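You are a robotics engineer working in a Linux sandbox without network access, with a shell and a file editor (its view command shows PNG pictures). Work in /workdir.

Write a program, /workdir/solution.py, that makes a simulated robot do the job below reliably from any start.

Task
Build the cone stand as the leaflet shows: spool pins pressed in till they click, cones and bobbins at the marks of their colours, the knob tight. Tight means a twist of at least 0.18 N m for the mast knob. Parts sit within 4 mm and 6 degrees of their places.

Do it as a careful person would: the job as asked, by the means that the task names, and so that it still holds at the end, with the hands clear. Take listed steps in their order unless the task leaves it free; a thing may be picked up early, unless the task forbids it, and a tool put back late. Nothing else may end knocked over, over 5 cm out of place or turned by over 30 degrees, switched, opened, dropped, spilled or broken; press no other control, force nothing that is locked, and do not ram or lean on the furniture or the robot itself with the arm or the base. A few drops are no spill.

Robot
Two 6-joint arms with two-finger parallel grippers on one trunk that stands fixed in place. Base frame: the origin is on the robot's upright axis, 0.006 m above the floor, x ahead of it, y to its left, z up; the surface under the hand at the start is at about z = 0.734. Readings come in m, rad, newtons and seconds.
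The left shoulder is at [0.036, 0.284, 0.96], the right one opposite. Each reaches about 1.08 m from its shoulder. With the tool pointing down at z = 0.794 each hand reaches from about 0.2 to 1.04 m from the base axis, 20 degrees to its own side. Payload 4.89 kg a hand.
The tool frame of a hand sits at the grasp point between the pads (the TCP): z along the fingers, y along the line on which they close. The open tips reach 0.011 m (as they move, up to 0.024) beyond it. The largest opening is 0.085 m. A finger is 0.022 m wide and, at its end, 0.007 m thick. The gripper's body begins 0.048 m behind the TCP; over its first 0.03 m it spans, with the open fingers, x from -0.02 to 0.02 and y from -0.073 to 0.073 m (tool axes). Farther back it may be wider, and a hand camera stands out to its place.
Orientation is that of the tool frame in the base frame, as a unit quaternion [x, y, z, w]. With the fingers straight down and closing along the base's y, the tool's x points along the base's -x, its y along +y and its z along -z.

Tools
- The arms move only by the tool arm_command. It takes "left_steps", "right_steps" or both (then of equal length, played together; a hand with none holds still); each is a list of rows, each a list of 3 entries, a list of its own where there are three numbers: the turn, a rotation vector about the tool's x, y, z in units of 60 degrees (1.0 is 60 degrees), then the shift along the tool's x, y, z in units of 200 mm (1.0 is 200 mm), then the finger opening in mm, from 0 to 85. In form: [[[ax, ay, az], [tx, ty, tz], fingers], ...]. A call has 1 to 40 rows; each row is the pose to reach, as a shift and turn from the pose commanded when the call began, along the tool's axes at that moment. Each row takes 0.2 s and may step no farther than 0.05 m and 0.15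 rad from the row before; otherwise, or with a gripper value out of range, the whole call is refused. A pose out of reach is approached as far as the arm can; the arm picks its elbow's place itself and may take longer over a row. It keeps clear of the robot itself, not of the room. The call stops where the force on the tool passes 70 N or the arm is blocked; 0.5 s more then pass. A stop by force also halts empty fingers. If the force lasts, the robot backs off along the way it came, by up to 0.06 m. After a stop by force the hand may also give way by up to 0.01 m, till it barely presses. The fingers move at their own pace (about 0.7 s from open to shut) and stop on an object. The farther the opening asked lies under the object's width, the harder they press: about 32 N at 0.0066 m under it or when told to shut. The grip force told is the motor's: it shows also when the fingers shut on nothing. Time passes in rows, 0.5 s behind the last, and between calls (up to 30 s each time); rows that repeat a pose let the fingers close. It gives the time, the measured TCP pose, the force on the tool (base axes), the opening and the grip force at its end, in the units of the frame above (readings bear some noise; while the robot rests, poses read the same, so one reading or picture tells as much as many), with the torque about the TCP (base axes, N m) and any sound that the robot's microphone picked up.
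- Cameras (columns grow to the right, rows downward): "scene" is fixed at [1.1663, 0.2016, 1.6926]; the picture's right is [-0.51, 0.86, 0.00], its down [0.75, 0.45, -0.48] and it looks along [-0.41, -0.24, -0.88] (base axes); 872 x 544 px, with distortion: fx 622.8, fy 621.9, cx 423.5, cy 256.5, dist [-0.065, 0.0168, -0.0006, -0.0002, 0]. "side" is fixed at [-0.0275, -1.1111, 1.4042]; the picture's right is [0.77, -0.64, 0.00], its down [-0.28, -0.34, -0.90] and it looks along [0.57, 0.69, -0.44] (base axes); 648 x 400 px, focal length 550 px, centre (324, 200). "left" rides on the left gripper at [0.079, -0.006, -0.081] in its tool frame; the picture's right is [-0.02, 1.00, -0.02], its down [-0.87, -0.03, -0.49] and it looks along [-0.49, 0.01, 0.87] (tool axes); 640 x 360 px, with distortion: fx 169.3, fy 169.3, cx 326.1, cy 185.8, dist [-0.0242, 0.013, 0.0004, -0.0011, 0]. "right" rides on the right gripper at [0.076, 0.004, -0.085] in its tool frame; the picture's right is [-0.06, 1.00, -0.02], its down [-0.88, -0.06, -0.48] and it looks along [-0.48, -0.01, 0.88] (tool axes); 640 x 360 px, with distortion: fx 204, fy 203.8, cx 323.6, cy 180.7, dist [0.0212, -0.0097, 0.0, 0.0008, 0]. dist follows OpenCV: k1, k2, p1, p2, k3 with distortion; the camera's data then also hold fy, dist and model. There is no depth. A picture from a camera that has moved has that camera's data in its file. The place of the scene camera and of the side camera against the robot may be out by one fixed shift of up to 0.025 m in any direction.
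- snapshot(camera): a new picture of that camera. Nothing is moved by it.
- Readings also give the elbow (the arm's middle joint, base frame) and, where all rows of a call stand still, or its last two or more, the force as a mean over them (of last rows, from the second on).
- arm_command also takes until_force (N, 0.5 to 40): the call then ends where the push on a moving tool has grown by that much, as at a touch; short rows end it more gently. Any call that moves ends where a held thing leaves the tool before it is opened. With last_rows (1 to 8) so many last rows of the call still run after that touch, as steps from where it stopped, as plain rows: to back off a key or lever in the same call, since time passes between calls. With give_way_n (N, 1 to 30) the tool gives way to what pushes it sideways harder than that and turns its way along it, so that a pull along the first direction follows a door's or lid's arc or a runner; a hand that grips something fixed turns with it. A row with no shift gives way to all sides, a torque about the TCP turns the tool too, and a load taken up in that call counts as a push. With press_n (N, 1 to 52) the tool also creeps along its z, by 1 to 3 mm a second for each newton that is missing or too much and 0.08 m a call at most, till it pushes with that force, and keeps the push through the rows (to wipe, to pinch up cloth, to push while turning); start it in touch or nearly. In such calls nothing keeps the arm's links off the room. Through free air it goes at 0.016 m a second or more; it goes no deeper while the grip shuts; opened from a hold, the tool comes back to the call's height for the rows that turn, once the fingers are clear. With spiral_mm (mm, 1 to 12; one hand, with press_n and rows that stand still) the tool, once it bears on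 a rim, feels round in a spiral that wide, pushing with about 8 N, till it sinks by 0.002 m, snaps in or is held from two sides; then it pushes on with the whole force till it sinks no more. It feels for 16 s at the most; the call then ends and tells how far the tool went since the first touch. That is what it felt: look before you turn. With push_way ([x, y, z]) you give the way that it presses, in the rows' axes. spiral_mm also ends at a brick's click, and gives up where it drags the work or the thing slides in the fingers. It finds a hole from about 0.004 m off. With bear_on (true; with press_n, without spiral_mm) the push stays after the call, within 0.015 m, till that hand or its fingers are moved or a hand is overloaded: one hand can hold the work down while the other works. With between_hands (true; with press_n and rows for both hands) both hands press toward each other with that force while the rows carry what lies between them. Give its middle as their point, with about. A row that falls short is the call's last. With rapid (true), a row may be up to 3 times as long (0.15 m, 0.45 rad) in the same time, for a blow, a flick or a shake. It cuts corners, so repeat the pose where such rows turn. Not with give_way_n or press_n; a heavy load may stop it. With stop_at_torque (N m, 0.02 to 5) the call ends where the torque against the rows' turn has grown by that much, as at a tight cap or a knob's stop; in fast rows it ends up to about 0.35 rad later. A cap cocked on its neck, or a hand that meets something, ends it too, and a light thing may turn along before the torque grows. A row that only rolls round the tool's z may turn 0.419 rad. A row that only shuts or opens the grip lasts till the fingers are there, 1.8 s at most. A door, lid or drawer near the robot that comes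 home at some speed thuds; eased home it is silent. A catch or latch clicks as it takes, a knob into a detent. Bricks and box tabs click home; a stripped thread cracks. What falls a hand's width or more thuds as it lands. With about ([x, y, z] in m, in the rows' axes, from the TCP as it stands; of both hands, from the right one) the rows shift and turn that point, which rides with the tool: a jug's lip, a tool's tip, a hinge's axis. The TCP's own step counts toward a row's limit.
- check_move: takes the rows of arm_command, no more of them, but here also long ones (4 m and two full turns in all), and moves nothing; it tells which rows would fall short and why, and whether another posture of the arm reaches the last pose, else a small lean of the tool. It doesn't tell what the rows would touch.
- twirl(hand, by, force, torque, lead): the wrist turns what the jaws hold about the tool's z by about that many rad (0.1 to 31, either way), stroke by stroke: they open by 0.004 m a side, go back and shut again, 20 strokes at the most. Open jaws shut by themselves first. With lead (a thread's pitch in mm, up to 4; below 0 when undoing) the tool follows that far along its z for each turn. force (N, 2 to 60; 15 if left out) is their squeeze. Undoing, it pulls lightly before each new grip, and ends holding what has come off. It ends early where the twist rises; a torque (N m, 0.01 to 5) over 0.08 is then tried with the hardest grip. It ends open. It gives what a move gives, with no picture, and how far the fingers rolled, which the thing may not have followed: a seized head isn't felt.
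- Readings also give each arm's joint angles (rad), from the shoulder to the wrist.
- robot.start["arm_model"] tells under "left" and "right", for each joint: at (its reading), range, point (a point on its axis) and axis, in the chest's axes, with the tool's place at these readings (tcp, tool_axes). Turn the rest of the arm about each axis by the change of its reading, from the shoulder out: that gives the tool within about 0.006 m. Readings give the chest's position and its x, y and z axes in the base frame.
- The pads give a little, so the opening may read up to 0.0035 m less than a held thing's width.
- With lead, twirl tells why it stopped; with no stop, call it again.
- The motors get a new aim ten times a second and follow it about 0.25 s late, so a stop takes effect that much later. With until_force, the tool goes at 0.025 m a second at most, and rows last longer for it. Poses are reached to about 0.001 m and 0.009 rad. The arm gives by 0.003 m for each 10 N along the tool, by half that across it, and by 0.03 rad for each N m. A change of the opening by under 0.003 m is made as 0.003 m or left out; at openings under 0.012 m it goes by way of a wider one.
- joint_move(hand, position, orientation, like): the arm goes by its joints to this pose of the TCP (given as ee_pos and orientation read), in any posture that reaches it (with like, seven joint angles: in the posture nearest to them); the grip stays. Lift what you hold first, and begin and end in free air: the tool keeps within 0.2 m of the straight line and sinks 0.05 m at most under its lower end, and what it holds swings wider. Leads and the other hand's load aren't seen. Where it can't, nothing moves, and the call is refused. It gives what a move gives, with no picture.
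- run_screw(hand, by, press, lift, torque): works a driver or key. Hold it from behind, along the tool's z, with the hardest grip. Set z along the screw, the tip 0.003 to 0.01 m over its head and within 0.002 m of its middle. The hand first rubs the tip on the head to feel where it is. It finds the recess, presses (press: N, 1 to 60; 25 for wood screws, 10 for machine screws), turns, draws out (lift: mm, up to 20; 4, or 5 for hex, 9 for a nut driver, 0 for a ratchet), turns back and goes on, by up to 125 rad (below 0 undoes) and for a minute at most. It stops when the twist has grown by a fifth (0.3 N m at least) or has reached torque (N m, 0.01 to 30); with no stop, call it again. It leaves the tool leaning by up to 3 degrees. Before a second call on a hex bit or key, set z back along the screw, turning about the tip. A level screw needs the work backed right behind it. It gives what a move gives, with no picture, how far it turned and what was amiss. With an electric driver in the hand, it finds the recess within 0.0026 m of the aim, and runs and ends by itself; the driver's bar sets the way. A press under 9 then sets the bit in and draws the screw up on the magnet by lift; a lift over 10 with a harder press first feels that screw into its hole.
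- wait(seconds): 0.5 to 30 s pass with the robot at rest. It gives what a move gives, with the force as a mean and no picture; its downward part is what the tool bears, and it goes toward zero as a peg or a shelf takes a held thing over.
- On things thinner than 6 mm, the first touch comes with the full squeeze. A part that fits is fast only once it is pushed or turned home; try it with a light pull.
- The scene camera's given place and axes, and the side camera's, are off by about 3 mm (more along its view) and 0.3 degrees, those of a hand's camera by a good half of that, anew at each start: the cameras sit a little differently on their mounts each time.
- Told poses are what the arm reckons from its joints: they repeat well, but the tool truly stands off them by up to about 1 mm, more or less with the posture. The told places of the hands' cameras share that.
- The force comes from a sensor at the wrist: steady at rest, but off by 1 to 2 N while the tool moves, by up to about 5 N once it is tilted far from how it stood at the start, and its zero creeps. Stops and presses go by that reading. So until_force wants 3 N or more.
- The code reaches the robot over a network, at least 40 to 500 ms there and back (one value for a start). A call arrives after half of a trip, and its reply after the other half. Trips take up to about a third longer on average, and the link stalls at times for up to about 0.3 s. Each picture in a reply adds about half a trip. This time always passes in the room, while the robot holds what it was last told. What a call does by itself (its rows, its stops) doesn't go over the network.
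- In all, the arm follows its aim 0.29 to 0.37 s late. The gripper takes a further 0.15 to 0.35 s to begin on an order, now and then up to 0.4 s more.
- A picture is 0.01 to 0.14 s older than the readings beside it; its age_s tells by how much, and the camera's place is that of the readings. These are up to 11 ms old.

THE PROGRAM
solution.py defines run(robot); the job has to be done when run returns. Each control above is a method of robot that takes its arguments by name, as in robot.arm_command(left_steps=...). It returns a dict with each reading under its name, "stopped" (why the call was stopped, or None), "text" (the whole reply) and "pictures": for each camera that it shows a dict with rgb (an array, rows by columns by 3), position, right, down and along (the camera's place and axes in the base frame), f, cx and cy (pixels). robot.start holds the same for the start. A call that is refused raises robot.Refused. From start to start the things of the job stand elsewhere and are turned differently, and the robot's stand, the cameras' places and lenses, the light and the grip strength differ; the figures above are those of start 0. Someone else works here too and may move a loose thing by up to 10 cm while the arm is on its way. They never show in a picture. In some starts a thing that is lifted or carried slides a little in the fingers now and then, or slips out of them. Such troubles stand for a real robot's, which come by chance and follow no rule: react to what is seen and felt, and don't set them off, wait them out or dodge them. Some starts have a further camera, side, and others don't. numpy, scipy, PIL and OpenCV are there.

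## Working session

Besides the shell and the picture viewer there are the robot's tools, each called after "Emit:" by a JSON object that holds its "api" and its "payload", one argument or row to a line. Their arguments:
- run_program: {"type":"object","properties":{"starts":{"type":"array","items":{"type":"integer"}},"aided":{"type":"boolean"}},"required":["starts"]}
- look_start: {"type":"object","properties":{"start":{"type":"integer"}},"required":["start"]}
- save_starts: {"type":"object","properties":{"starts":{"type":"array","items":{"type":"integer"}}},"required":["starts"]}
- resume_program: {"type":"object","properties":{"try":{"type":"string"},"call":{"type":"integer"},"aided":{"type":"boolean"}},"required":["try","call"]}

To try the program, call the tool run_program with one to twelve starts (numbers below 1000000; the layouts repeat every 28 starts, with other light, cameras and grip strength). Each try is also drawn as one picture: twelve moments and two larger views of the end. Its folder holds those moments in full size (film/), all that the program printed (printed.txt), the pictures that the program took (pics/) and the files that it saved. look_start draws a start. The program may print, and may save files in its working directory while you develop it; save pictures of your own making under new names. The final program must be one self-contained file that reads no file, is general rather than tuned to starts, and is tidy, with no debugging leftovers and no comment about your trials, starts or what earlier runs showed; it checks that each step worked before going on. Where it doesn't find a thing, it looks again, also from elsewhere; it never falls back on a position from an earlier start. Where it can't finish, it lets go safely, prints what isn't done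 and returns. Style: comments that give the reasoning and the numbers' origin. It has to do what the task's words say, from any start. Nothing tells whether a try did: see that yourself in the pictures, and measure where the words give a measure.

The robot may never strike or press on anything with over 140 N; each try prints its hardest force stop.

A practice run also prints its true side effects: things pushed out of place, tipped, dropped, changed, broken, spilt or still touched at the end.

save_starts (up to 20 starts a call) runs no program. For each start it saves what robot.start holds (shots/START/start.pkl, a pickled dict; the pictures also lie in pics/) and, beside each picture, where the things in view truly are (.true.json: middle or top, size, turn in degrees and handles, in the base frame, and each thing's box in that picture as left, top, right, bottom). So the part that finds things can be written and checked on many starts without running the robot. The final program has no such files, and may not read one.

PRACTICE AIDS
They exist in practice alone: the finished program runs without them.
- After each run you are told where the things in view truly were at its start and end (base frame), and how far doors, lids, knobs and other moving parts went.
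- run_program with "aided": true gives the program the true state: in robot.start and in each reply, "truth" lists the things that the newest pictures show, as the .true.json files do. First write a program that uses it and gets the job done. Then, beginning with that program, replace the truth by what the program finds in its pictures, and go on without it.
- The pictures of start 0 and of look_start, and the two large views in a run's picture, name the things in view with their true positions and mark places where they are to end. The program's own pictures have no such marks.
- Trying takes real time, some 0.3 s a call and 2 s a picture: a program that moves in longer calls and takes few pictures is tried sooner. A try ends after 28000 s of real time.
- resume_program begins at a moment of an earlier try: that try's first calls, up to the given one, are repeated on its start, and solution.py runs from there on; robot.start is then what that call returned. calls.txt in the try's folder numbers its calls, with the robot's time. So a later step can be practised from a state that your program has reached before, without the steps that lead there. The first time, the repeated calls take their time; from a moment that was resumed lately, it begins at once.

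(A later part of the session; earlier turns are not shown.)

```bash
cd /workdir; cat dev/src/d_body.py dev/src/f_plan.py
```

```text
# ---------------------------------------------------------------- the robot's body
# A hand's pose is the row (x, y, z, yaw, lean). The fingers always close along a level line.
# At yaw 0 and lean 0 they point down, with the camera on the robot's side; a lean tips them
# about the closing line towards the yaw's direction.

def tool_axes(poses):
    yaw, lean = poses[..., 3], poses[..., 4, None]
    ahead = np.stack([np.cos(yaw), np.sin(yaw), 0 * yaw], -1)
    return np.stack([-np.cos(lean) * ahead - np.sin(lean) * UP, np.cross(UP, ahead),
                     np.sin(lean) * ahead - np.cos(lean) * UP], -1)


def tool_frame(pose):
    result = frame(pose[:3])
    result[:3, :3] = tool_axes(pose)
    return result


def tool_pose(frames, pivot=(0, 0, 0)):
    """The nearest poses to tool frames that leave the pivot, a point of the tool, where it is."""
    yaw = np.arctan2(-frames[..., 0, 1], frames[..., 1, 1])
    lean = np.arctan2(frames[..., 0, 2] * np.cos(yaw) + frames[..., 1, 2] * np.sin(yaw), -frames[..., 2, 2])
    poses = np.concatenate([frames[..., :3, 3], np.stack([yaw, lean], -1)], -1)
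    poses[..., :3] += (frames[..., :3, :3] - tool_axes(poses)) @ np.array(pivot, float)
    return poses


def shifted(pose, by):
    return pose + np.r_[by, 0, 0]


def raised(pose, by):
    return shifted(pose, by * UP)


def carried(poses, points):
    """Points of the tool in the base frame, as (pose, point, 3)."""
    return points @ np.swapaxes(tool_axes(poses), 1, 2) + poses[:, None, :3]


def tip_length(opening):
    """How far the tips reach beyond the TCP: 11 mm when open, 24 mm when shut, on 57 mm links."""
    return 24.3 - 57.15 + np.sqrt(57.15 ** 2 - (opening / 2 - 5.2) ** 2)


def finger_solids(opening, tip=None):
    """The two pads, the two linkages and the palm, as outlined in the scene camera's pictures."""
    y, tip, shut = opening / 2, tip or tip_length(opening), 1 - opening / 85

    def prism(half_x, side, outline):
        return Solid([(x, side * across, z) for across, z in outline for x in (-half_x, half_x)])

    pad = [(y, tip), (y + 7.5, tip), (y + 14, tip - 20), (y + 14, tip - 38), (y, tip - 38)]
    links = [(y + 1, tip - 38), (y + 14, tip - 38), (y + 32, tip - 46), (68 - 7 * shut, 27 * shut - 92),
             (30, -90), (6, -78), (y + 1, tip - 46)]
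    palm = [oblong(20, 18, -63), oblong(20, 42, -80), circle(38, -95, count=12), circle(38, -142, count=12)]
    return [prism(11, 1, pad), prism(11, -1, pad), prism(19.5, 1, links), prism(19.5, -1, links), Solid(np.vstack(palm))]


def pad_edges(opening):
    """What the hand's camera shows of the pads: 22 x 37.5 mm, 1.2 mm of dark rubber on a light plate."""
    pads, tip = Shape(spacing=1), tip_length(opening)
    for side in (-1, 1):
        face, seam, back = side * (opening / 2 + np.array([0, 1.25, 6.45]))
        pads.line((-11, face, tip - 30), (-11, face, tip - 6)).line((-6, face, tip), (6, face, tip))
        pads.line((11, seam, tip - 36), (11, seam, tip - 6)).line((11, back, tip - 36), (11, back, tip - 14))
        pads.line((11, seam, tip - 37.5), (11, back, tip - 37.5))
    return pads


def skin(solids, spacing):
    """Points all over the solids' surfaces, about that far apart."""
    points = []
    for solid in solids:
        for triangle in solid.corners[ConvexHull(solid.corners).simplices]:
            count = int(2 * norm(np.ptp(triangle, axis=0)) / spacing) + 1
            i, j = np.triu_indices(count + 1)
            points.append(np.c_[i, j - i, count - j] @ triangle / count)
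    points = np.vstack(points)
    points = points[np.unique(np.round(points / spacing), axis=0, return_index=True)[1]]
    return np.vstack([points] + [solid.corners for solid in solids])


class Limb:
    """An arm's measures, from the start's arm model: what it reaches and what room it takes."""

    # The links' housings lie within this distance of the lines between the joints.
    GIRTH = 52

    def __init__(self, start, side):
        model = start["arm_model"][side]
        joints, axes = 1000 * np.array(model["point"]), np.array(model["axis"])
        self.side = side
        self.shoulder = 1000 * np.array(start["chest position"]) + joints[0]
        self.upper = norm(np.cross(joints[3] - joints[1], axes[1]))
        self.fore = norm(joints[4] - joints[3])
        self.offset = (joints[5] - joints[0]) @ axes[1]
        self.wrist = abs((joints[6] - joints[5]) @ axes[5])
        self.tool = abs((1000 * np.array(model["tcp"]) - joints[5]) @ axes[6])
        self.roll_limit = model["range"][6][1]
        self.mount = inv(told_tool(start, side)) @ told_camera(start["pictures"][side])
        housing = apply(self.mount, np.vstack([oblong(15, 15, 0), oblong(15, 15, -26)]))
        bracket = np.vstack([housing[4:], oblong(5, 15, -115, (35, 0)), oblong(5, 15, -142, (35, 0))])
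        plug = np.vstack([oblong(14, 20, z, (-44, 0)) for z in (-130, -85)])
        self.fittings = skin([Solid(housing), Solid(bracket), Solid(plug)], 9)

    @lru_cache(maxsize=None)
    def hand_points(self, opening, shut_to):
        """Points on the pads, as long as they get while shutting, and points on the rest of the hand."""
        solids = finger_solids(opening, tip_length(shut_to))
        return skin(solids[:2], 5), np.vstack([skin(solids[2:], 9), self.fittings])

    def posture(self, poses):
        """For each pose: the reach to spare in mm, the last joint's angle, and the joints from the hand up."""
        axes = tool_axes(poses)
        hand = poses[:, :3] - self.tool * axes[..., 2]
        out = hand - self.shoulder
        swing = np.arctan2(out[:, 1], out[:, 0]) - np.arcsin(np.clip(self.offset / norm(out[:, :2], axis=1), -1, 1))
        across = np.c_[-np.sin(swing), np.cos(swing), 0 * swing]
        ahead = unit(np.cross(axes[..., 2], across))
        wrist = hand - self.wrist * ahead
        span = wrist - self.offset * across - self.shoulder
        length = norm(span, axis=1, keepdims=True)
        along = (length ** 2 + self.upper ** 2 - self.fore ** 2) / (2 * length)
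        rise = np.sqrt(np.maximum(self.upper ** 2 - along ** 2, 0))
        elbow = self.shoulder + (along * span + rise * np.cross(span, across)) / length
        roll = np.arctan2((ahead * axes[..., 1]).sum(1), -(ahead * axes[..., 0]).sum(1))
        joints = [hand + 90 * axes[..., 2], hand, wrist, self.shoulder + span, elbow]
        return self.upper + self.fore - length[:, 0], roll, joints

    def reaches(self, poses, spare=10):
        """Also rules out fingers that point along the elbow's axis, where the wrist locks, or back at the forearm."""
        left, roll, (fingers, hand, wrist, cuff, _) = self.posture(poses)
        sideways = (unit(fingers - hand) * unit(wrist - cuff)).sum(1)
        return (left > spare) & (abs(roll) < self.roll_limit - 0.06) & (abs(sideways) < 0.88) & (unit(wrist - hand)[:, 2] < 0.8)

    def bones(self, poses):
        """Points along the wrist's and the forearm's middle lines, which run on 20 mm past each joint."""
        joints = self.posture(poses)[2]
        return np.concatenate([np.linspace(start - 20 * unit(end - start), end + 20 * unit(end - start), count, axis=1)
                               for start, end, count in zip(joints, joints[1:], (5, 5, 6, 12))], 1)

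    def unwound(self, poses):
        """The same poses with the yaw on the turn that the last joint can take."""
        out = poses[..., :3] - self.tool * tool_axes(poses)[..., 2] - self.shoulder
        swing = np.arctan2(out[..., 1], out[..., 0]) - self.offset / norm(out[..., :2], axis=-1)
        poses = poses.copy()
        poses[..., 3] = swing + wrap(poses[..., 3] - swing)
        return poses

    def drawn_in(self, poses):
        """The same poses, pulled towards the shoulder where they are out of reach."""
        poses = poses.copy()
        for _ in range(4):
            short = np.maximum(7 - self.posture(poses)[0], 0)
            poses[:, :2] += short[:, None] * unit(self.shoulder[:2] - poses[:, :2])
        return poses


def told_tool(reply, side):
    return frame(1000 * np.array(reply[side + "_ee_pos"]), Rotation.from_quat(reply[side + "_orientation"]).as_rotvec())


def told_camera(picture):
    axes = np.array([picture["right"], picture["down"], picture["along"]]).T
    return frame(1000 * np.array(picture["position"]), Rotation.from_matrix(axes).as_rotvec())


def straight(start, end, stride=40.0):
    """Poses from start (left out) to end, within a row's limits of 50 mm and 0.15 rad."""
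    count = int(max(norm(end[:3] - start[:3]) / stride, norm(end[3:] - start[3:]) / 0.13)) + 1
    return np.linspace(start, end, count + 1)[1:]


class Arm(Limb):
    """Moves one arm and takes its camera's pictures."""

    def __init__(self, robot, side):
        super().__init__(robot.start, side)
        self.robot, self.reading = robot, robot.start
        self.opening = 85
        self.held = self.grip = None
        self.clicked = False
        # Where the pads and the camera truly are against their told frames; see Scene.calibrate.
        self.pad_error, self.camera_error = np.eye(4), np.eye(4)
        # At rest the hand is in front of its own shoulder, short of the table and of the other arm's way.
        self.rest = np.r_[self.shoulder + (360, 0, 80), 0, 0]

    @property
    def frame(self):
        return told_tool(self.reading, self.side) @ self.pad_error

    @property
    def pose(self):
        return self.unwound(tool_pose(self.frame))

    @property
    def width(self):
        return 1000 * self.reading[self.side + "_gripper_width"]

    def torque_about(self, point):
        """The torque on the hand about the upright through a point, in N m."""
        lever = (self.frame[:3, 3] - point) / 1000
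        return self.reading[self.side + "_torque"][2] + np.cross(lever, self.reading[self.side + "_force"])[2]

    def steps_to(self, poses):
        """Poses as seen from the measured one, so that errors don't add up from call to call."""
        return [inv(self.frame) @ tool_frame(pose) for pose in poses]

    def command(self, steps, **options):
        """Plays frames given in the tool's present one. True if the call ended early."""
        steps = [self.pad_error @ step @ inv(self.pad_error) for step in steps]
        rows = [[(Rotation.from_matrix(step[:3, :3]).as_rotvec() / (60 * DEG)).tolist(),
                 (step[:3, 3] / 200).tolist(), float(self.opening)] for step in steps]
        try:
            self.reading = self.robot.arm_command(**{self.side + "_steps": rows}, **options)
        except self.robot.Refused as refusal:
            raise Setback(f"a move was refused: {refusal}") from refusal
        stopped = self.reading["stopped"] or ""
        self.clicked |= "snap" in str(self.reading.get("heard"))
        if self.held and ("left the tool" in stopped or self.width < 3):
            part, self.held = self.held, None
            part.attach(None)
            part.lost = True
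            raise Setback(f"the {part} slipped out of the fingers")
        if stopped and not options:
            raise Setback(f"the {self.side} arm was stopped: {stopped}")
        return bool(stopped)

    def move(self, poses, **options):
        """Goes through any number of poses. True if it ended early."""
        # 22 rows keep a call's whole turn under half a revolution.
        for first in range(0, len(poses), 22):
            if self.command(self.steps_to(poses[first:first + 22]), **options):
                return True
        # Near full reach a quick call may end up to 10 mm short.
        short = norm(self.pose[:3] - poses[-1][:3]) > 2.5
        return short and self.command(self.steps_to([*straight(self.pose, poses[-1], 10), poses[-1]]), **options)

    def go(self, pose):
        self.move([*straight(self.pose, pose, 25), pose])

    def lift(self, by):
        self.go(self.drawn_in(raised(self.pose, by)[None])[0])

    def feel(self, stops, goal, force, pace):
        """Pauses at each of the stops, then nears a goal by pace mm a row. True if it met that much force.

        Plain calls land some 0.4 mm off at random; calls that watch the force don't, so they also serve for fine aim.
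        """
        poses = [self.pose]
        for stop in stops:
            poses += [*straight(poses[-1], stop, 20), stop]
        return self.command(self.steps_to([*poses[1:], *straight(poses[-1], goal, pace)]), until_force=force)

    def press(self, height, force):
        """Pushes straight down to a height, with up to that force. The arm gives by some 0.7 mm a newton."""
        self.feel([], raised(self.pose, height - self.pose[2] - 0.7 * force), force, 1.5)

    def fingers(self, opening):
        if opening != self.opening:
            self.opening = opening
            self.command([np.eye(4)] * 2)

    def look(self, wide=False):
        """A picture; for a wide one empty fingers open out of the way."""
        if wide and not self.held:
            self.fingers(85)
        picture = self.robot.snapshot(camera=self.side)["pictures"][self.side]
        hand = [solid.moved(self.frame) for solid in finger_solids(self.width)]
        return View(picture, told_camera(picture) @ self.camera_error, self.side, hand, self.frame)


# ---------------------------------------------------------------- grips and paths

BLOCKED = 100.0


class Relief:
    """Height maps of all that stands on the table, widened by several margins.

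    Hands come and go straight up and down, so whatever is above the map is clear all the way.
    """

    CELL = 2
    LOW, SIZE = np.array([100, -1100]), (700, 1100)

    def __init__(self, scene, meant=()):
        """The things that are meant to be close to the hand count only with the tightest margin."""
        self.table = scene.table
        standing = [thing for thing in scene.things if thing.local is not None and not thing.airborne]
        others = self.tops([thing for thing in standing if thing not in meant])
        every = np.maximum(others, self.tops([thing for thing in standing if thing in meant]))
        self.maps = [self.widened(every, 4), self.widened(others, 10), self.widened(others, 20)]
        coarse = every.reshape(self.SIZE[0] // 5, 5, -1, 5).max((1, 3))
        self.arm_maps = [self.domed(coarse, Limb.GIRTH + margin) for margin in (8, 30)]

    def tops(self, things):
        heights = np.full(self.SIZE, self.table, np.float32)
        for solid in [solid for thing in things for solid in thing.solids]:
            low, high = (np.clip(self.cells(extreme), 0, self.SIZE)
                         for extreme in (solid.corners.min(0), solid.corners.max(0) + self.CELL))
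            window = np.s_[low[0]:high[0], low[1]:high[1]]
            places = self.LOW + self.CELL * np.moveaxis(np.mgrid[window], 0, -1)
            slope = solid.planes[:, 2] + 1e-9
            crossing = -(places @ solid.planes[:, :2].T + solid.planes[:, 3]) / slope
            top, bottom = crossing[..., slope > 0].min(-1), crossing[..., slope < 0].max(-1)
            heights[window] = np.maximum(heights[window], np.where(top >= bottom, top, 0))
        return heights

    def widened(self, heights, margin):
        size = 2 * margin // self.CELL + 1
        return cv2.dilate(heights, cv2.getStructuringElement(cv2.MORPH_ELLIPSE, (size, size)))

    def domed(self, heights, radius):
        """How low the middle of a ball may come."""
        steps = 5 * self.CELL * np.arange(-9, 10)
        room = radius ** 2 - steps[:, None] ** 2 - steps ** 2
        return ndimage.grey_dilation(heights, footprint=room > 0, structure=np.sqrt(np.maximum(room, 0)))

    def cells(self, points):
        return ((points[..., :2] - self.LOW) / self.CELL + 0.5).astype(int)

    def room(self, points, maps):
        """For each map and each row of points, by how much the lowest point clears the map."""
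        i, j = np.moveaxis(self.cells(points) // (self.SIZE[0] // len(maps[0])), -1, 0)
        index = np.ravel_multi_index((i, j), maps[0].shape, mode="clip")
        return np.array([(points[..., 2] - heights.ravel()[index]).min(-1) for heights in maps]).T

    def arm_cost(self, arm, poses):
        return (self.room(arm.bones(poses), self.arm_maps) < 0) @ (BLOCKED, 0.6)

    def grip_cost(self, arm, poses, grip):
        """The pads may come within a millimetre of what is under them; the rest of the hand wants more room."""
        pads, rest = (self.room(carried(poses, points), self.maps) for points in arm.hand_points(grip.opening, round(grip.width)))
        return ((pads < (0.8, -8, -16)) | (rest < (3, 9, 18))) @ (BLOCKED, 1.2, 0.3) + self.arm_cost(arm, poses)

    def travel_cost(self, arm, poses):
        opening = round(arm.width if arm.held else arm.opening)
        load = [apply(arm.held.local, arm.held.shape.surface)] if arm.held else []
        points = carried(poses, np.vstack([*arm.hand_points(opening, opening), *load]))
        # A co-worker may have put a cone in the way, so it is worth a little to stay above their height.
        low = points[..., 2].min(1) < self.table + 125
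        return (self.room(points, self.maps) < (3, 10, 20)) @ (BLOCKED, 4, 1) + self.arm_cost(arm, poses) + 0.1 * low


def route(relief, arm, goal):
    """The poses that take a hand up, across and down to a goal, at the lowest height that is well clear."""
    start, options = arm.pose, []
    for height in np.arange(max(start[2], goal[2]), max(start[2], goal[2], 1150) + 1, 30):
        corners = [start, raised(start, height - start[2]), raised(goal, height - goal[2]), goal]
        legs = [arm.drawn_in(straight(a, b, 30 if index != 1 else 12)) for index, (a, b) in enumerate(zip(corners, corners[1:]))]
        costs = [relief.travel_cost(arm, leg) for leg in legs]
        # Straight above its ends the way is as clear as they are.
        for cost, leg, end in zip(costs[::2], legs[::2], (start, goal)):
            cost[norm(leg[:, :2] - end[:2], axis=1) < 1] = 0
        options.append((np.concatenate(costs).sum() + height / 300, corners))
        if np.concatenate(costs).sum() == 0:
            break
    cost, corners = min(options, key=lambda option: option[0])
    if cost > BLOCKED:
        raise Setback(f"there is no clear way for the {arm.side} hand")
    poses = []
    for a, b in zip(corners, corners[1:]):
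        if abs(b - a).max() > 0.01:
            # The arm follows 0.3 s late; a pause at each corner keeps it from cutting across.
            poses += [*straight(a, b, 34), b]
    return arm.drawn_in(np.array(poses or [goal]))


Grip = namedtuple("Grip", "frame width opening cost")
# For each kind: the heights of the pads' lowest corner on the part, the best first; the largest
# lean in degrees; and where along or round the part the pads may sit, as (x, y, turn in degrees).
GRIP_CHOICES = {
    "bobbin": ((2,), 36, [(0, 0, 0)]),
    "knob": ((2,), 36, [(0, 0, 0)]),
    "pin": ((45, 35, 54), 60, [(0, 0, 0)]),
    "holder": ((9, 13, 19), 48, [(0, 0, 0)]),
    "cone": ((62, 70, 52), 48, [(0, 0, 0)]),
    "mast": ((125, 105, 140), 60, [(0, 0, 0), (0, 0, 90)]),
    "bar": ((2, 4.5), 42, [(x, 0, 0) for x in (0, -60, 60, -100, 100)]),
    "foot": ((20,), 36, [(*SOCKET, 0), (*SOCKET, 90)]),
}
# The part's axis crosses the pads this far behind their tips.
PAD_DEPTH = 10
# A hand waits this far above a part or a seat's mouth while it looks.
HOVER = 24


def pad_drop(lean):
    """How far the pads' lowest corner is below the point at which they hold a part; they are 22 mm wide."""
    return 11 * abs(np.sin(lean)) + PAD_DEPTH * np.cos(lean)


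def pad_middle(width):
    return (tip_length(width) - PAD_DEPTH) * UP


@lru_cache(maxsize=None)
def grips_of(kind, scale, fallen=False):
    """The ways to hold a part, each with the tool's frame in the part's."""
    heights, largest, sites = GRIP_CHOICES[kind]
    shape, holds, grips = shapes_of(kind, scale)[0], [], []
    for (rank, height), lean, (x, y, turn) in itertools.product(enumerate(heights), range(-largest, largest + 1, 6), sites):
        # Upright and central grips are the surest. A lean that lowers the camera also spoils its view.
        holds.append((tool_frame(np.array([x * scale, y * scale, height * scale + pad_drop(lean * DEG), turn * DEG, lean * DEG])),
                      3 * (lean / largest) ** 2 + max(lean, 0) / 100 + 0.15 * rank + abs(x) / 10))
    # A lying part is taken with a lean one way and stood up with a lean the other way.
    for height, lean, (pitch, spin), turn in itertools.product(heights, range(-72, 49, 8), FALLEN[kind] if fallen else (), (0, 180)):
        if pitch < 180:
            rest = resting(shape, 0, pitch, spin)
            x, y, z = apply(rest, min(height * scale + PAD_DEPTH, shape.height - 6) * UP)
            hold = tool_frame(np.array([x, y, max(z, 1.1 + pad_drop(lean * DEG)), turn * DEG, lean * DEG]))
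            holds.append((inv(rest) @ hold, (lean / 60) ** 2 + (tool_pose(inv(rest) @ hold)[4] / (60 * DEG)) ** 2))
    for hold, cost in holds:
        x, y, z = apply(inv(hold), shape.surface).T
        width = 2 * abs(y[(abs(x) < 11) & (z < PAD_DEPTH) & (z > PAD_DEPTH - 37)]).max(initial=3.9 * scale)
        grips.append(Grip(hold @ frame(-pad_middle(width)), width, 2 * round(width / 2) + 14, cost))
    return grips


def symmetries(shape, kind):
    """The turns of a part that change nothing; bobbins, knob and pins are also the same at both ends."""
    spins = [frame(turn=spin * DEG * UP) for spin in range(0, 360, PERIODS.get(kind, 15))]
    flip = frame(shape.height * UP, (0, np.pi, 0))
    return np.array(spins + [flip @ spin for spin in spins if kind in ("bobbin", "knob", "pin")])


def headroom(shape, place, pose, grip):
    """The rise that takes the finger tips from a grip to HOVER above the part's top."""
    lowest = apply(tool_frame(pose), pad_middle(grip.width))[2] - pad_drop(pose[4])
    return apply(place, shape.corners)[:, 2].max() - lowest + HOVER


def stations(relief, arm, part, grips, place, depth=0.0):
    """For each grip, the cost and the hand's pose of the best way to hold a part at a place and rise above it."""
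    places = place @ symmetries(part.shape, part.kind)
    costs, best = np.full(len(grips), 2 * BLOCKED), np.zeros((len(grips), 5))
    for index, grip in enumerate(grips):
        frames = places @ grip.frame
        poses = arm.unwound(tool_pose(frames[(abs(frames[:, 2, 1]) < 0.2) & (frames[:, 2, 2] < -0.2)], pad_middle(grip.width)))
        if len(poses):
            rise = max(headroom(part.shape, place, poses[0], grip), depth + HOVER)
            poses = poses[arm.reaches(poses) & arm.reaches(raised(poses, rise))]
        if len(poses):
            spare, roll, _ = arm.posture(raised(poses, rise))
            cost = relief.grip_cost(arm, poses, grip) + np.maximum(30 - spare, 0) / 40 + 0.05 * abs(roll)
            costs[index], best[index] = cost.min(), poses[cost.argmin()]
    return costs, best


def knob_stroke(relief, arms, grips, place):
    """The arm, grip and poses of the best stroke that turns the knob clockwise, seen from above.

    Where the knob is too far for an upright hand, the hand leans and swings round the knob's axis.
    """
    step, options = 7 * DEG, []
    spins = np.array([frame(turn=spin * UP) for spin in np.arange(0, 2 * np.pi, step)])
    for arm, grip in itertools.product(arms, grips):
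        poses = arm.unwound(tool_pose(place @ spins @ grip.frame))
        poses = poses[np.argsort(-poses[:, 3])]
        good = arm.reaches(raised(poses, 10), 15) & (relief.grip_cost(arm, poses, grip) < 1)
        for span, in ndimage.find_objects(ndimage.label(good)[0]):
            # Each stroke that a revolution takes counts as much as a lean of 20 degrees.
            options.append((2 * np.pi / (np.ptp(poses[span, 3]) + 1e-3) + grip.cost, arm, grip, poses[span]))
    if not options or min(option[0] for option in options) > 15:
        raise Setback("no hand can turn the knob")
    return min(options, key=lambda option: option[0])[1:]


def thumb_pose(relief, arms, point):
    """The arm and pose, as upright as its reach allows, that put the shut fingers' tips on a point."""
    poses = np.array([(*point, yaw * DEG, lean * DEG) for yaw in range(0, 360, 15) for lean in range(-40, 41, 4)])
    poses[:, :3] -= tip_length(0) * tool_axes(poses)[..., 2]
    options = []
    for arm in arms:
        own = arm.unwound(poses)
        # The room is checked 12 mm higher, where a leaning tip's low corner clears what it is to press.
        costs = relief.grip_cost(arm, raised(own, 12), Grip(None, 0, 0, 0)) + BLOCKED * ~arm.reaches(raised(own, HOVER))
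        costs += 10 * abs(own[:, 4]) + 0.05 * abs(own[:, 3] - arm.pose[3]) + norm(point - arm.pose[:3]) / 1000
        options.append((costs.min(), arm, own[costs.argmin()]))
    if min(option[0] for option in options) > BLOCKED:
        raise Setback("no hand can press the pin from above")
    return min(options, key=lambda option: option[0])[1:]


def vantage(relief, arm, target, yaw, lean, distance):
    """A clear pose within reach from which the camera looks at a target past the finger tips."""
    pose = np.r_[target, yaw, lean]
    sight = np.array([-np.sin(16 * DEG), 0, np.cos(16 * DEG)])
    pose[:3] -= tool_axes(pose) @ (arm.mount[:3, 3] + distance * sight)
    poses = arm.drawn_in(np.array([raised(pose, rise) for rise in range(0, 240, 20)]))
    poses = arm.unwound(poses)
    return poses[np.argmin(np.floor(relief.travel_cost(arm, poses)) + 2 * BLOCKED * ~arm.reaches(poses, 0))]
```

```bash
cd /workdir; sed -n 1,330p dev/src/g_job.py
```

```text
# ---------------------------------------------------------------- choosing what to do

Move = namedtuple("Move", "cost arm part grip pose seat")


class Planner:
    """Decides which hand takes which part, by which grip, and where to."""

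    # What setting a part down on the way costs, in the units of the grips' costs.
    STOPOVER = 2

    def __init__(self, scene, arms):
        self.scene, self.arms = scene, arms
        # The ground that the kit is laid out on is surely on the table.
        places = np.array([part.middle[:2] for part in scene.loose()])
        self.ground = np.array([places.min(0), places.max(0)])

    def pickups(self, part, grips):
        relief = Relief(self.scene, [part])
        return [stations(relief, arm, part, grips, part.frame) for arm in self.arms]

    def deliveries(self, part, grips, seat):
        """As pickups, for a part that is already in its seat, so that the fingers have room to let go."""
        scene, ghost = copy.copy(self.scene), Thing(part.kind, None, part.shape)
        ghost.frame = seat.frame()
        scene.things = [ghost if thing is part else thing for thing in scene.things]
        relief = Relief(scene, [ghost, seat.base])
        return [stations(relief, arm, part, grips, seat.frame(), seat.depth) for arm in self.arms]

    def best_move(self, part, grips, pickups, deliveries, seat):
        moves = []
        for arm, (fetch, poses), (bring, _) in zip(self.arms, pickups, deliveries):
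            costs = fetch + bring + [grip.cost for grip in grips]
            moves.append(Move(costs.min(), arm, part, grips[costs.argmin()], poses[costs.argmin()], seat))
        return min(moves, key=lambda move: move.cost)

    def gaps(self, ignored):
        """A function that tells for points how far they are from all other things, seen from above."""
        relief = Relief(self.scene, ignored)
        gaps = Relief.CELL * ndimage.distance_transform_edt(relief.maps[1] <= self.scene.table + 0.5)
        return lambda points: gaps[tuple(np.moveaxis(relief.cells(points), -1, 0))]

    def free_spots(self, part, near, standing=True, lying=False):
        """Clear places on the table for a part, turned in several ways."""
        gaps, spots = self.gaps([part]), []
        grid = np.array([(x, y, 0) for x, y in itertools.product(*map(np.arange, *self.ground, (25, 25)))])
        ways = [((0, 0), yaw) for yaw in range(0, PERIODS.get(part.kind, 1), 30) if standing]
        ways += [(FALLEN[part.kind][0], yaw) for yaw in range(90, 271, 45) if lying]
        for angles, yaw in ways:
            rest = frame(turn=yaw * DEG * UP) @ resting(part.shape, self.scene.table, *angles)
            outlines = grid[:, None] + apply(rest, part.shape.surface[::5])
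            room = gaps(outlines).min(1)
            costs = norm(grid[:, :2] - near[:2], axis=1) - 3 * np.minimum(room, 60)
            costs[(room < 8) | (outlines[..., 0].min(1) < self.ground[0, 0] - 40)] = np.inf
            for _ in range(4 if len(ways) == 1 else 1):
                if costs.min() < np.inf:
                    spots.append(Seat(part.kind, None, frame(grid[costs.argmin()]) @ rest))
                    costs[norm(grid - grid[costs.argmin()], axis=1) < 90] = np.inf
        return spots

    def choose(self, seats):
        """The next move towards filling these seats.

        The seat that is hardest to get at comes first, while its neighbours are empty; but a
        fallen part goes before all others, as it may be in their way.
        """
        parts = [part for part in self.scene.loose() if any(seat.takes(part) for seat in seats)]
        fallen = [part for part in parts if not upright(part.frame)]
        for group in filter(None, (fallen, [part for part in parts if part not in fallen])):
            grips = grips_of(seats[0].kind, self.scene.scale, group is fallen)
            pickups = {part: self.pickups(part, grips) for part in group}
            deliveries = {seat: self.deliveries(next(filter(seat.takes, group)), grips, seat)
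                          for seat in seats if any(map(seat.takes, group))}
            effort = [grip.cost for grip in grips]
            for seat in sorted(deliveries, key=lambda seat: -min((costs + effort).min() for costs, _ in deliveries[seat])):
                fitting = {part: pickups[part] for part in group if seat.takes(part)}
                moves = [self.best_move(part, grips, fitting[part], deliveries[seat], seat) for part in fitting]
                if min(move.cost for move in moves) > 2 * self.STOPOVER:
                    moves += self.detours(fitting, grips, deliveries[seat], group is fallen)
                if min(move.cost for move in moves) < BLOCKED:
                    return min(moves, key=lambda move: move.cost)
        move = self.clearing_move([part.middle for part in parts] + [seat.frame()[:3, 3] for seat in seats])
        if not move:
            # They may not be where they seem to be, so they are looked for anew.
            for part in parts:
                part.lost = True
            raise Setback(f"no hand can get at the next {seats[0].kind} or its place")
        return move

    def detours(self, pickups, grips, deliveries, lying):
        """Moves that set a part down where it can be taken anew, also by the other hand, once or twice."""
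        part = next(iter(pickups))
        # Both arms reach the front of the table between them. Pins and mast would not stand safely.
        spots = self.free_spots(part, np.array([self.ground[0, 0] + 80, 0]), part.kind not in POSTS, lying)
        stops = [self.deliveries(part, grips, spot) for spot in spots]

        def leg(start, end):
            return self.best_move(part, grips, start, end, None).cost + self.STOPOVER

        direct = [leg(stop, deliveries) for stop in stops]
        onward = [min(own, *[leg(stop, other) + rest for other, rest in zip(stops, direct)]) for stop, own in zip(stops, direct)]
        return [move._replace(cost=move.cost + rest) for spot, stop, rest in zip(spots, stops, onward)
                for move in [self.best_move(each, grips, pickups[each], stop, spot) for each in pickups]]

    def clearing_move(self, places):
        """A move that takes the loose part nearest to one of these places out of the way, or None."""
        def distance(part):
            return min(norm((part.middle - place)[:2]) or np.inf for place in places)

        for part in sorted(self.scene.loose(), key=distance):
            if distance(part) < 130 and part.kind not in POSTS:
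                grips = grips_of(part.kind, self.scene.scale, not upright(part.frame))
                pickups = self.pickups(part, grips)
                moves = [self.best_move(part, grips, pickups, self.deliveries(part, grips, spot), spot)
                         for spot in self.free_spots(part, part.middle)
                         if min(norm(spot.local[:2, 3] - place[:2]) for place in places) > 130]
                if moves and min(move.cost for move in moves) < BLOCKED:
                    return min(moves, key=lambda move: move.cost)
        return None

    def foot_move(self):
        """A move that draws the foot nearer if no hand could hold the bar's hub over the mast, else None.

        It stays inside the 50 mm and 30 degrees by which a thing may be out of place.
        """
        foot, scale = self.scene.foot, self.scene.scale
        holds = np.array([frame(turn=spin * UP) @ grip.frame for grip in grips_of("bar", scale) if grip.cost < 2 for spin in (0, np.pi)])
        head = frame(scale * np.r_[SOCKET, PLATE_TOP + MAST_SHOULDER + ENTRIES["bar"][0]] + HOVER * UP)

        def spare(pose):
            return max(arm.posture(tool_pose(pose @ head @ holds))[0].max() for arm in self.arms)

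        if spare(foot.frame) > 12:
            return None
        gaps = self.gaps([foot] + [seat.part for seat in self.scene.seats])
        # The foot is too heavy to be twisted by its socket. It turns as a dragged plate does: by
        # the pull's lever times the way, over the square of its 100 mm radius of gyration.
        lever = foot.frame[:3, :3] @ head[:3, 3]
        goals = [(nudged(foot.frame, (*way, np.cross(lever, way)[2] / 100 ** 2)), size)
                 for size in (20, 30, 42) for way in circle(size, 0)]
        rated = [(min(spare(goal), 35) - size / 10, goal) for goal, size in goals if gaps(apply(goal, foot.shape.surface)).min() > 0]
        if not rated:
            return None
        seat, grips = Seat("foot", None, max(rated, key=lambda entry: entry[0])[1]), grips_of("foot", scale)
        pickups = self.pickups(foot, grips)
        move = self.best_move(foot, grips, pickups, pickups, seat)
        return move if move.cost < BLOCKED else None

    def holding_pose(self, arm, seat):
        """The best pose of the hand with its part in a seat, as the part sits in the fingers now, or None."""
        grip = arm.grip._replace(frame=inv(arm.held.local))
        costs, poses = stations(Relief(self.scene, [seat.base]), arm, arm.held, [grip], seat.frame(), seat.depth - 8)
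        return poses[0] if costs[0] < BLOCKED else None


# ---------------------------------------------------------------- the job

def search_pattern(step):
    """Offsets along and across the pads that leave no gap of a step, the likeliest first.

    The pads centre a part between them, so it is more often off along them.
    """
    i, j = np.mgrid[-6:7, -4:5].reshape(2, -1)
    offsets = step * np.c_[i + j % 2 / 2, 0.87 * j]
    return offsets[np.argsort(norm(offsets * (1, 1.5), axis=1), kind="stable")[1:45]]


class Twister:
    """Screws the knob down by strokes of one hand, and feels its twist at the wrist."""

    # The thread is M5, 0.8 mm a turn.
    LEAD = 0.8 / (2 * np.pi)
    STEP = 0.04
    # The task asks for 0.18 N m, and a reading is off by up to 0.03.
    TIGHT = 0.21

    def __init__(self, arm, grip, stroke, axis):
        self.arm, self.grip, self.axis = arm, grip, axis
        self.first, self.last = stroke[[0, -1], 3]
        self.stroke = np.array([raised(pose, self.LEAD * (pose[3] - self.last)) for pose in stroke])
        self.idle, self.proofs = None, 0
        # The pads slip over the knob's lobes from about 0.3 N m on.
        self.demand = 0.28

    def at(self, yaw):
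        return np.array([np.interp(-yaw, -self.stroke[:, 3], column) for column in self.stroke.T])

    def swing(self, yaw, **options):
        self.arm.move([self.at(pose[3]) for pose in straight(self.arm.pose, self.at(yaw))] + [self.at(yaw)], **options)

    def gauge(self):
        """Reads the torque along the stroke with open fingers: where the hand leans, its zero wanders by 0.3 N m."""
        yaws, torques = np.linspace(self.first, self.last, 11), []
        for yaw in yaws:
            self.swing(yaw)
            torques.append(self.arm.torque_about(self.axis))
        self.idle = np.polynomial.Polynomial.fit(yaws, torques, 3)

    def twist(self):
        return self.arm.torque_about(self.axis) - self.idle(self.arm.pose[3])

    def turn(self):
        """One stroke; gives the twist that ended it, or None.

        It runs freely till the torque rises, and goes on from there in small steps. Slipping pads meet
        a lobe every 0.8 rad, so 22 steps without a twist show that the knob still turns.
        """
        twists, patience = [0], 22 * self.proofs
        for _ in np.arange(self.last, self.first, self.STEP):
            if self.arm.pose[3] - self.STEP < self.last:
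                break
            if not patience:
                self.swing(self.last, stop_at_torque=0.12)
                self.proofs, patience = 0, 7
                continue
            self.swing(self.arm.pose[3] - self.STEP, stop_at_torque=1)
            twists.append(self.twist())
            if min(twists[-2:]) > self.demand:
                return np.mean(twists[-2:])
            patience -= 1
            if twists[-1] > 0.12:
                # The demand eases slowly, in case the grip is too weak for it.
                patience, self.demand = 22, max(self.demand - 0.001, self.TIGHT)
        return None

    def run_down(self):
        """True once two strokes in a row have ended on a twist that was gone when the fingers opened."""
        arm, turned = self.arm, 0.0
        self.gauge()
        # The knob has some 5 mm to go; 10 mm allow for strokes that slip.
        while self.proofs < 2 and turned < 10 / self.LEAD:
            self.swing(self.first)
            arm.fingers(0)
            if abs(arm.width - self.grip.width) > 4:
                break
            twist = self.turn()
            arm.fingers(self.grip.opening)
            self.proofs += twist is not None and twist - self.twist() > self.TIGHT
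            turned += max(self.first - arm.pose[3], 1)
        arm.fingers(self.grip.opening)
        return self.proofs == 2


class Builder:
    """Carries out the leaflet's steps and checks each of them."""

    def __init__(self, robot):
        self.arms = [Arm(robot, "left"), Arm(robot, "right")]
        self.scene = Scene()
        self.planner = self.move = None
        self.marks = {}
        self.overviews = self.jams = 0
        self.foot_drawn = False

    # ------------------------------------------------------------ getting about and looking

    def travel(self, arm, goal):
        """Takes a hand to a goal. Only one arm is ever out over the table."""
        for mover, aim in [(other, other.rest) for other in self.arms if other is not arm] + [(arm, goal)]:
            if mover is arm or norm(mover.pose[:3] - aim[:3]) > 20:
                if self.scene.things:
                    mover.move(route(Relief(self.scene), mover, aim))
                else:
                    above = raised(mover.pose, max(aim[2] - mover.pose[2], 0))
                    mover.move([*straight(mover.pose, above), *straight(above, aim), aim])

    def overview(self):
        """Pictures of the whole table from 280 mm up, well above the mast; each time from other angles."""
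        views, yaw = [], (0, 1, -1)[self.overviews % 3]
        self.overviews += 1
        for arm, tracks in zip(self.arms, ((400, 110), (-540, -200))):
            for y, row in zip(tracks, ((570, 720, 860), (860, 720, 570))):
                for x in row:
                    self.travel(arm, arm.drawn_in(np.array([[x + 60 * abs(yaw), y, 1020.0, yaw, 0]]))[0])
                    views.append(arm.look(wide=True))
        return views

    def look_round(self, arm, target, angles, distance):
        """Pictures of a place from several (yaw, lean) in degrees, reckoned from the arm's own direction."""
        relief, views = Relief(self.scene), []
        bearing = np.arctan2(*(target - arm.shoulder)[1::-1])
        for yaw, lean in angles:
            self.travel(arm, vantage(relief, arm, target, bearing + yaw * DEG, lean * DEG, distance))
            views.append(arm.look(wide=True))
        return views

    def survey(self):
        """Finds what is tall, calibrates the cameras close by the foot, then finds the rest and reads the marks."""
        scene, wide = self.scene, self.overview()
        scene.find_foot(wide)
        scene.take_stock(TALL_THINGS, wide)
        self.find_lost()
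        angles = (130, -25), (70, 0), (0, 15), (-70, -20), (-130, 0)
        views = wide + [view for arm in self.arms for view in self.look_round(arm, scene.foot.middle, angles, 230)]
        scene.calibrate(self.arms, views)
        scene.take_stock(LOW_THINGS, wide)
        self.find_lost()
        self.marks = {"bobbin": scene.colours_of_marks(views, PEGS, 12.4, ("pink", "purple")),
                      "cone": scene.colours_of_marks(views, DOTS, 3, ("red", "yellow", "green", "blue"))}
        self.planner = Planner(scene, self.arms)
        return True

    def find_lost(self):
        """Looks for lost things round their last places, then all over the table."""
        scene = self.scene

        def missing():
            return [thing for thing in scene.things if thing.lost and thing.kind in (*ENTRIES, "foot")]

        for thing in scene.things:
            if thing.lost and thing.local is not None:
                place = np.r_[thing.middle[:2], scene.table] if thing.airborne else thing.middle
                arm = min(self.arms, key=lambda arm: norm(place - arm.shoulder) + norm(place - arm.pose[:3]))
                views = self.look_round(arm, place, ((0, -16), (70, 8), (-70, 8)), 290)
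                scene.find_lost(views, everywhere=False)
        if missing():
            scene.find_lost(self.overview(), everywhere=True)
        if missing():
            raise Setback(f"the {missing()[0]} is not to be seen")
        # What is only in the way goes on being avoided where it was last seen.
        for thing in scene.things:
            if thing.lost and thing.local is not None:
                thing.lost, thing.alarms = False, thing.alarms + 1

    def glance(self, arm):
        view = arm.look()
        self.scene.refresh(view)
        return view

    def insist_on_known(self):
```

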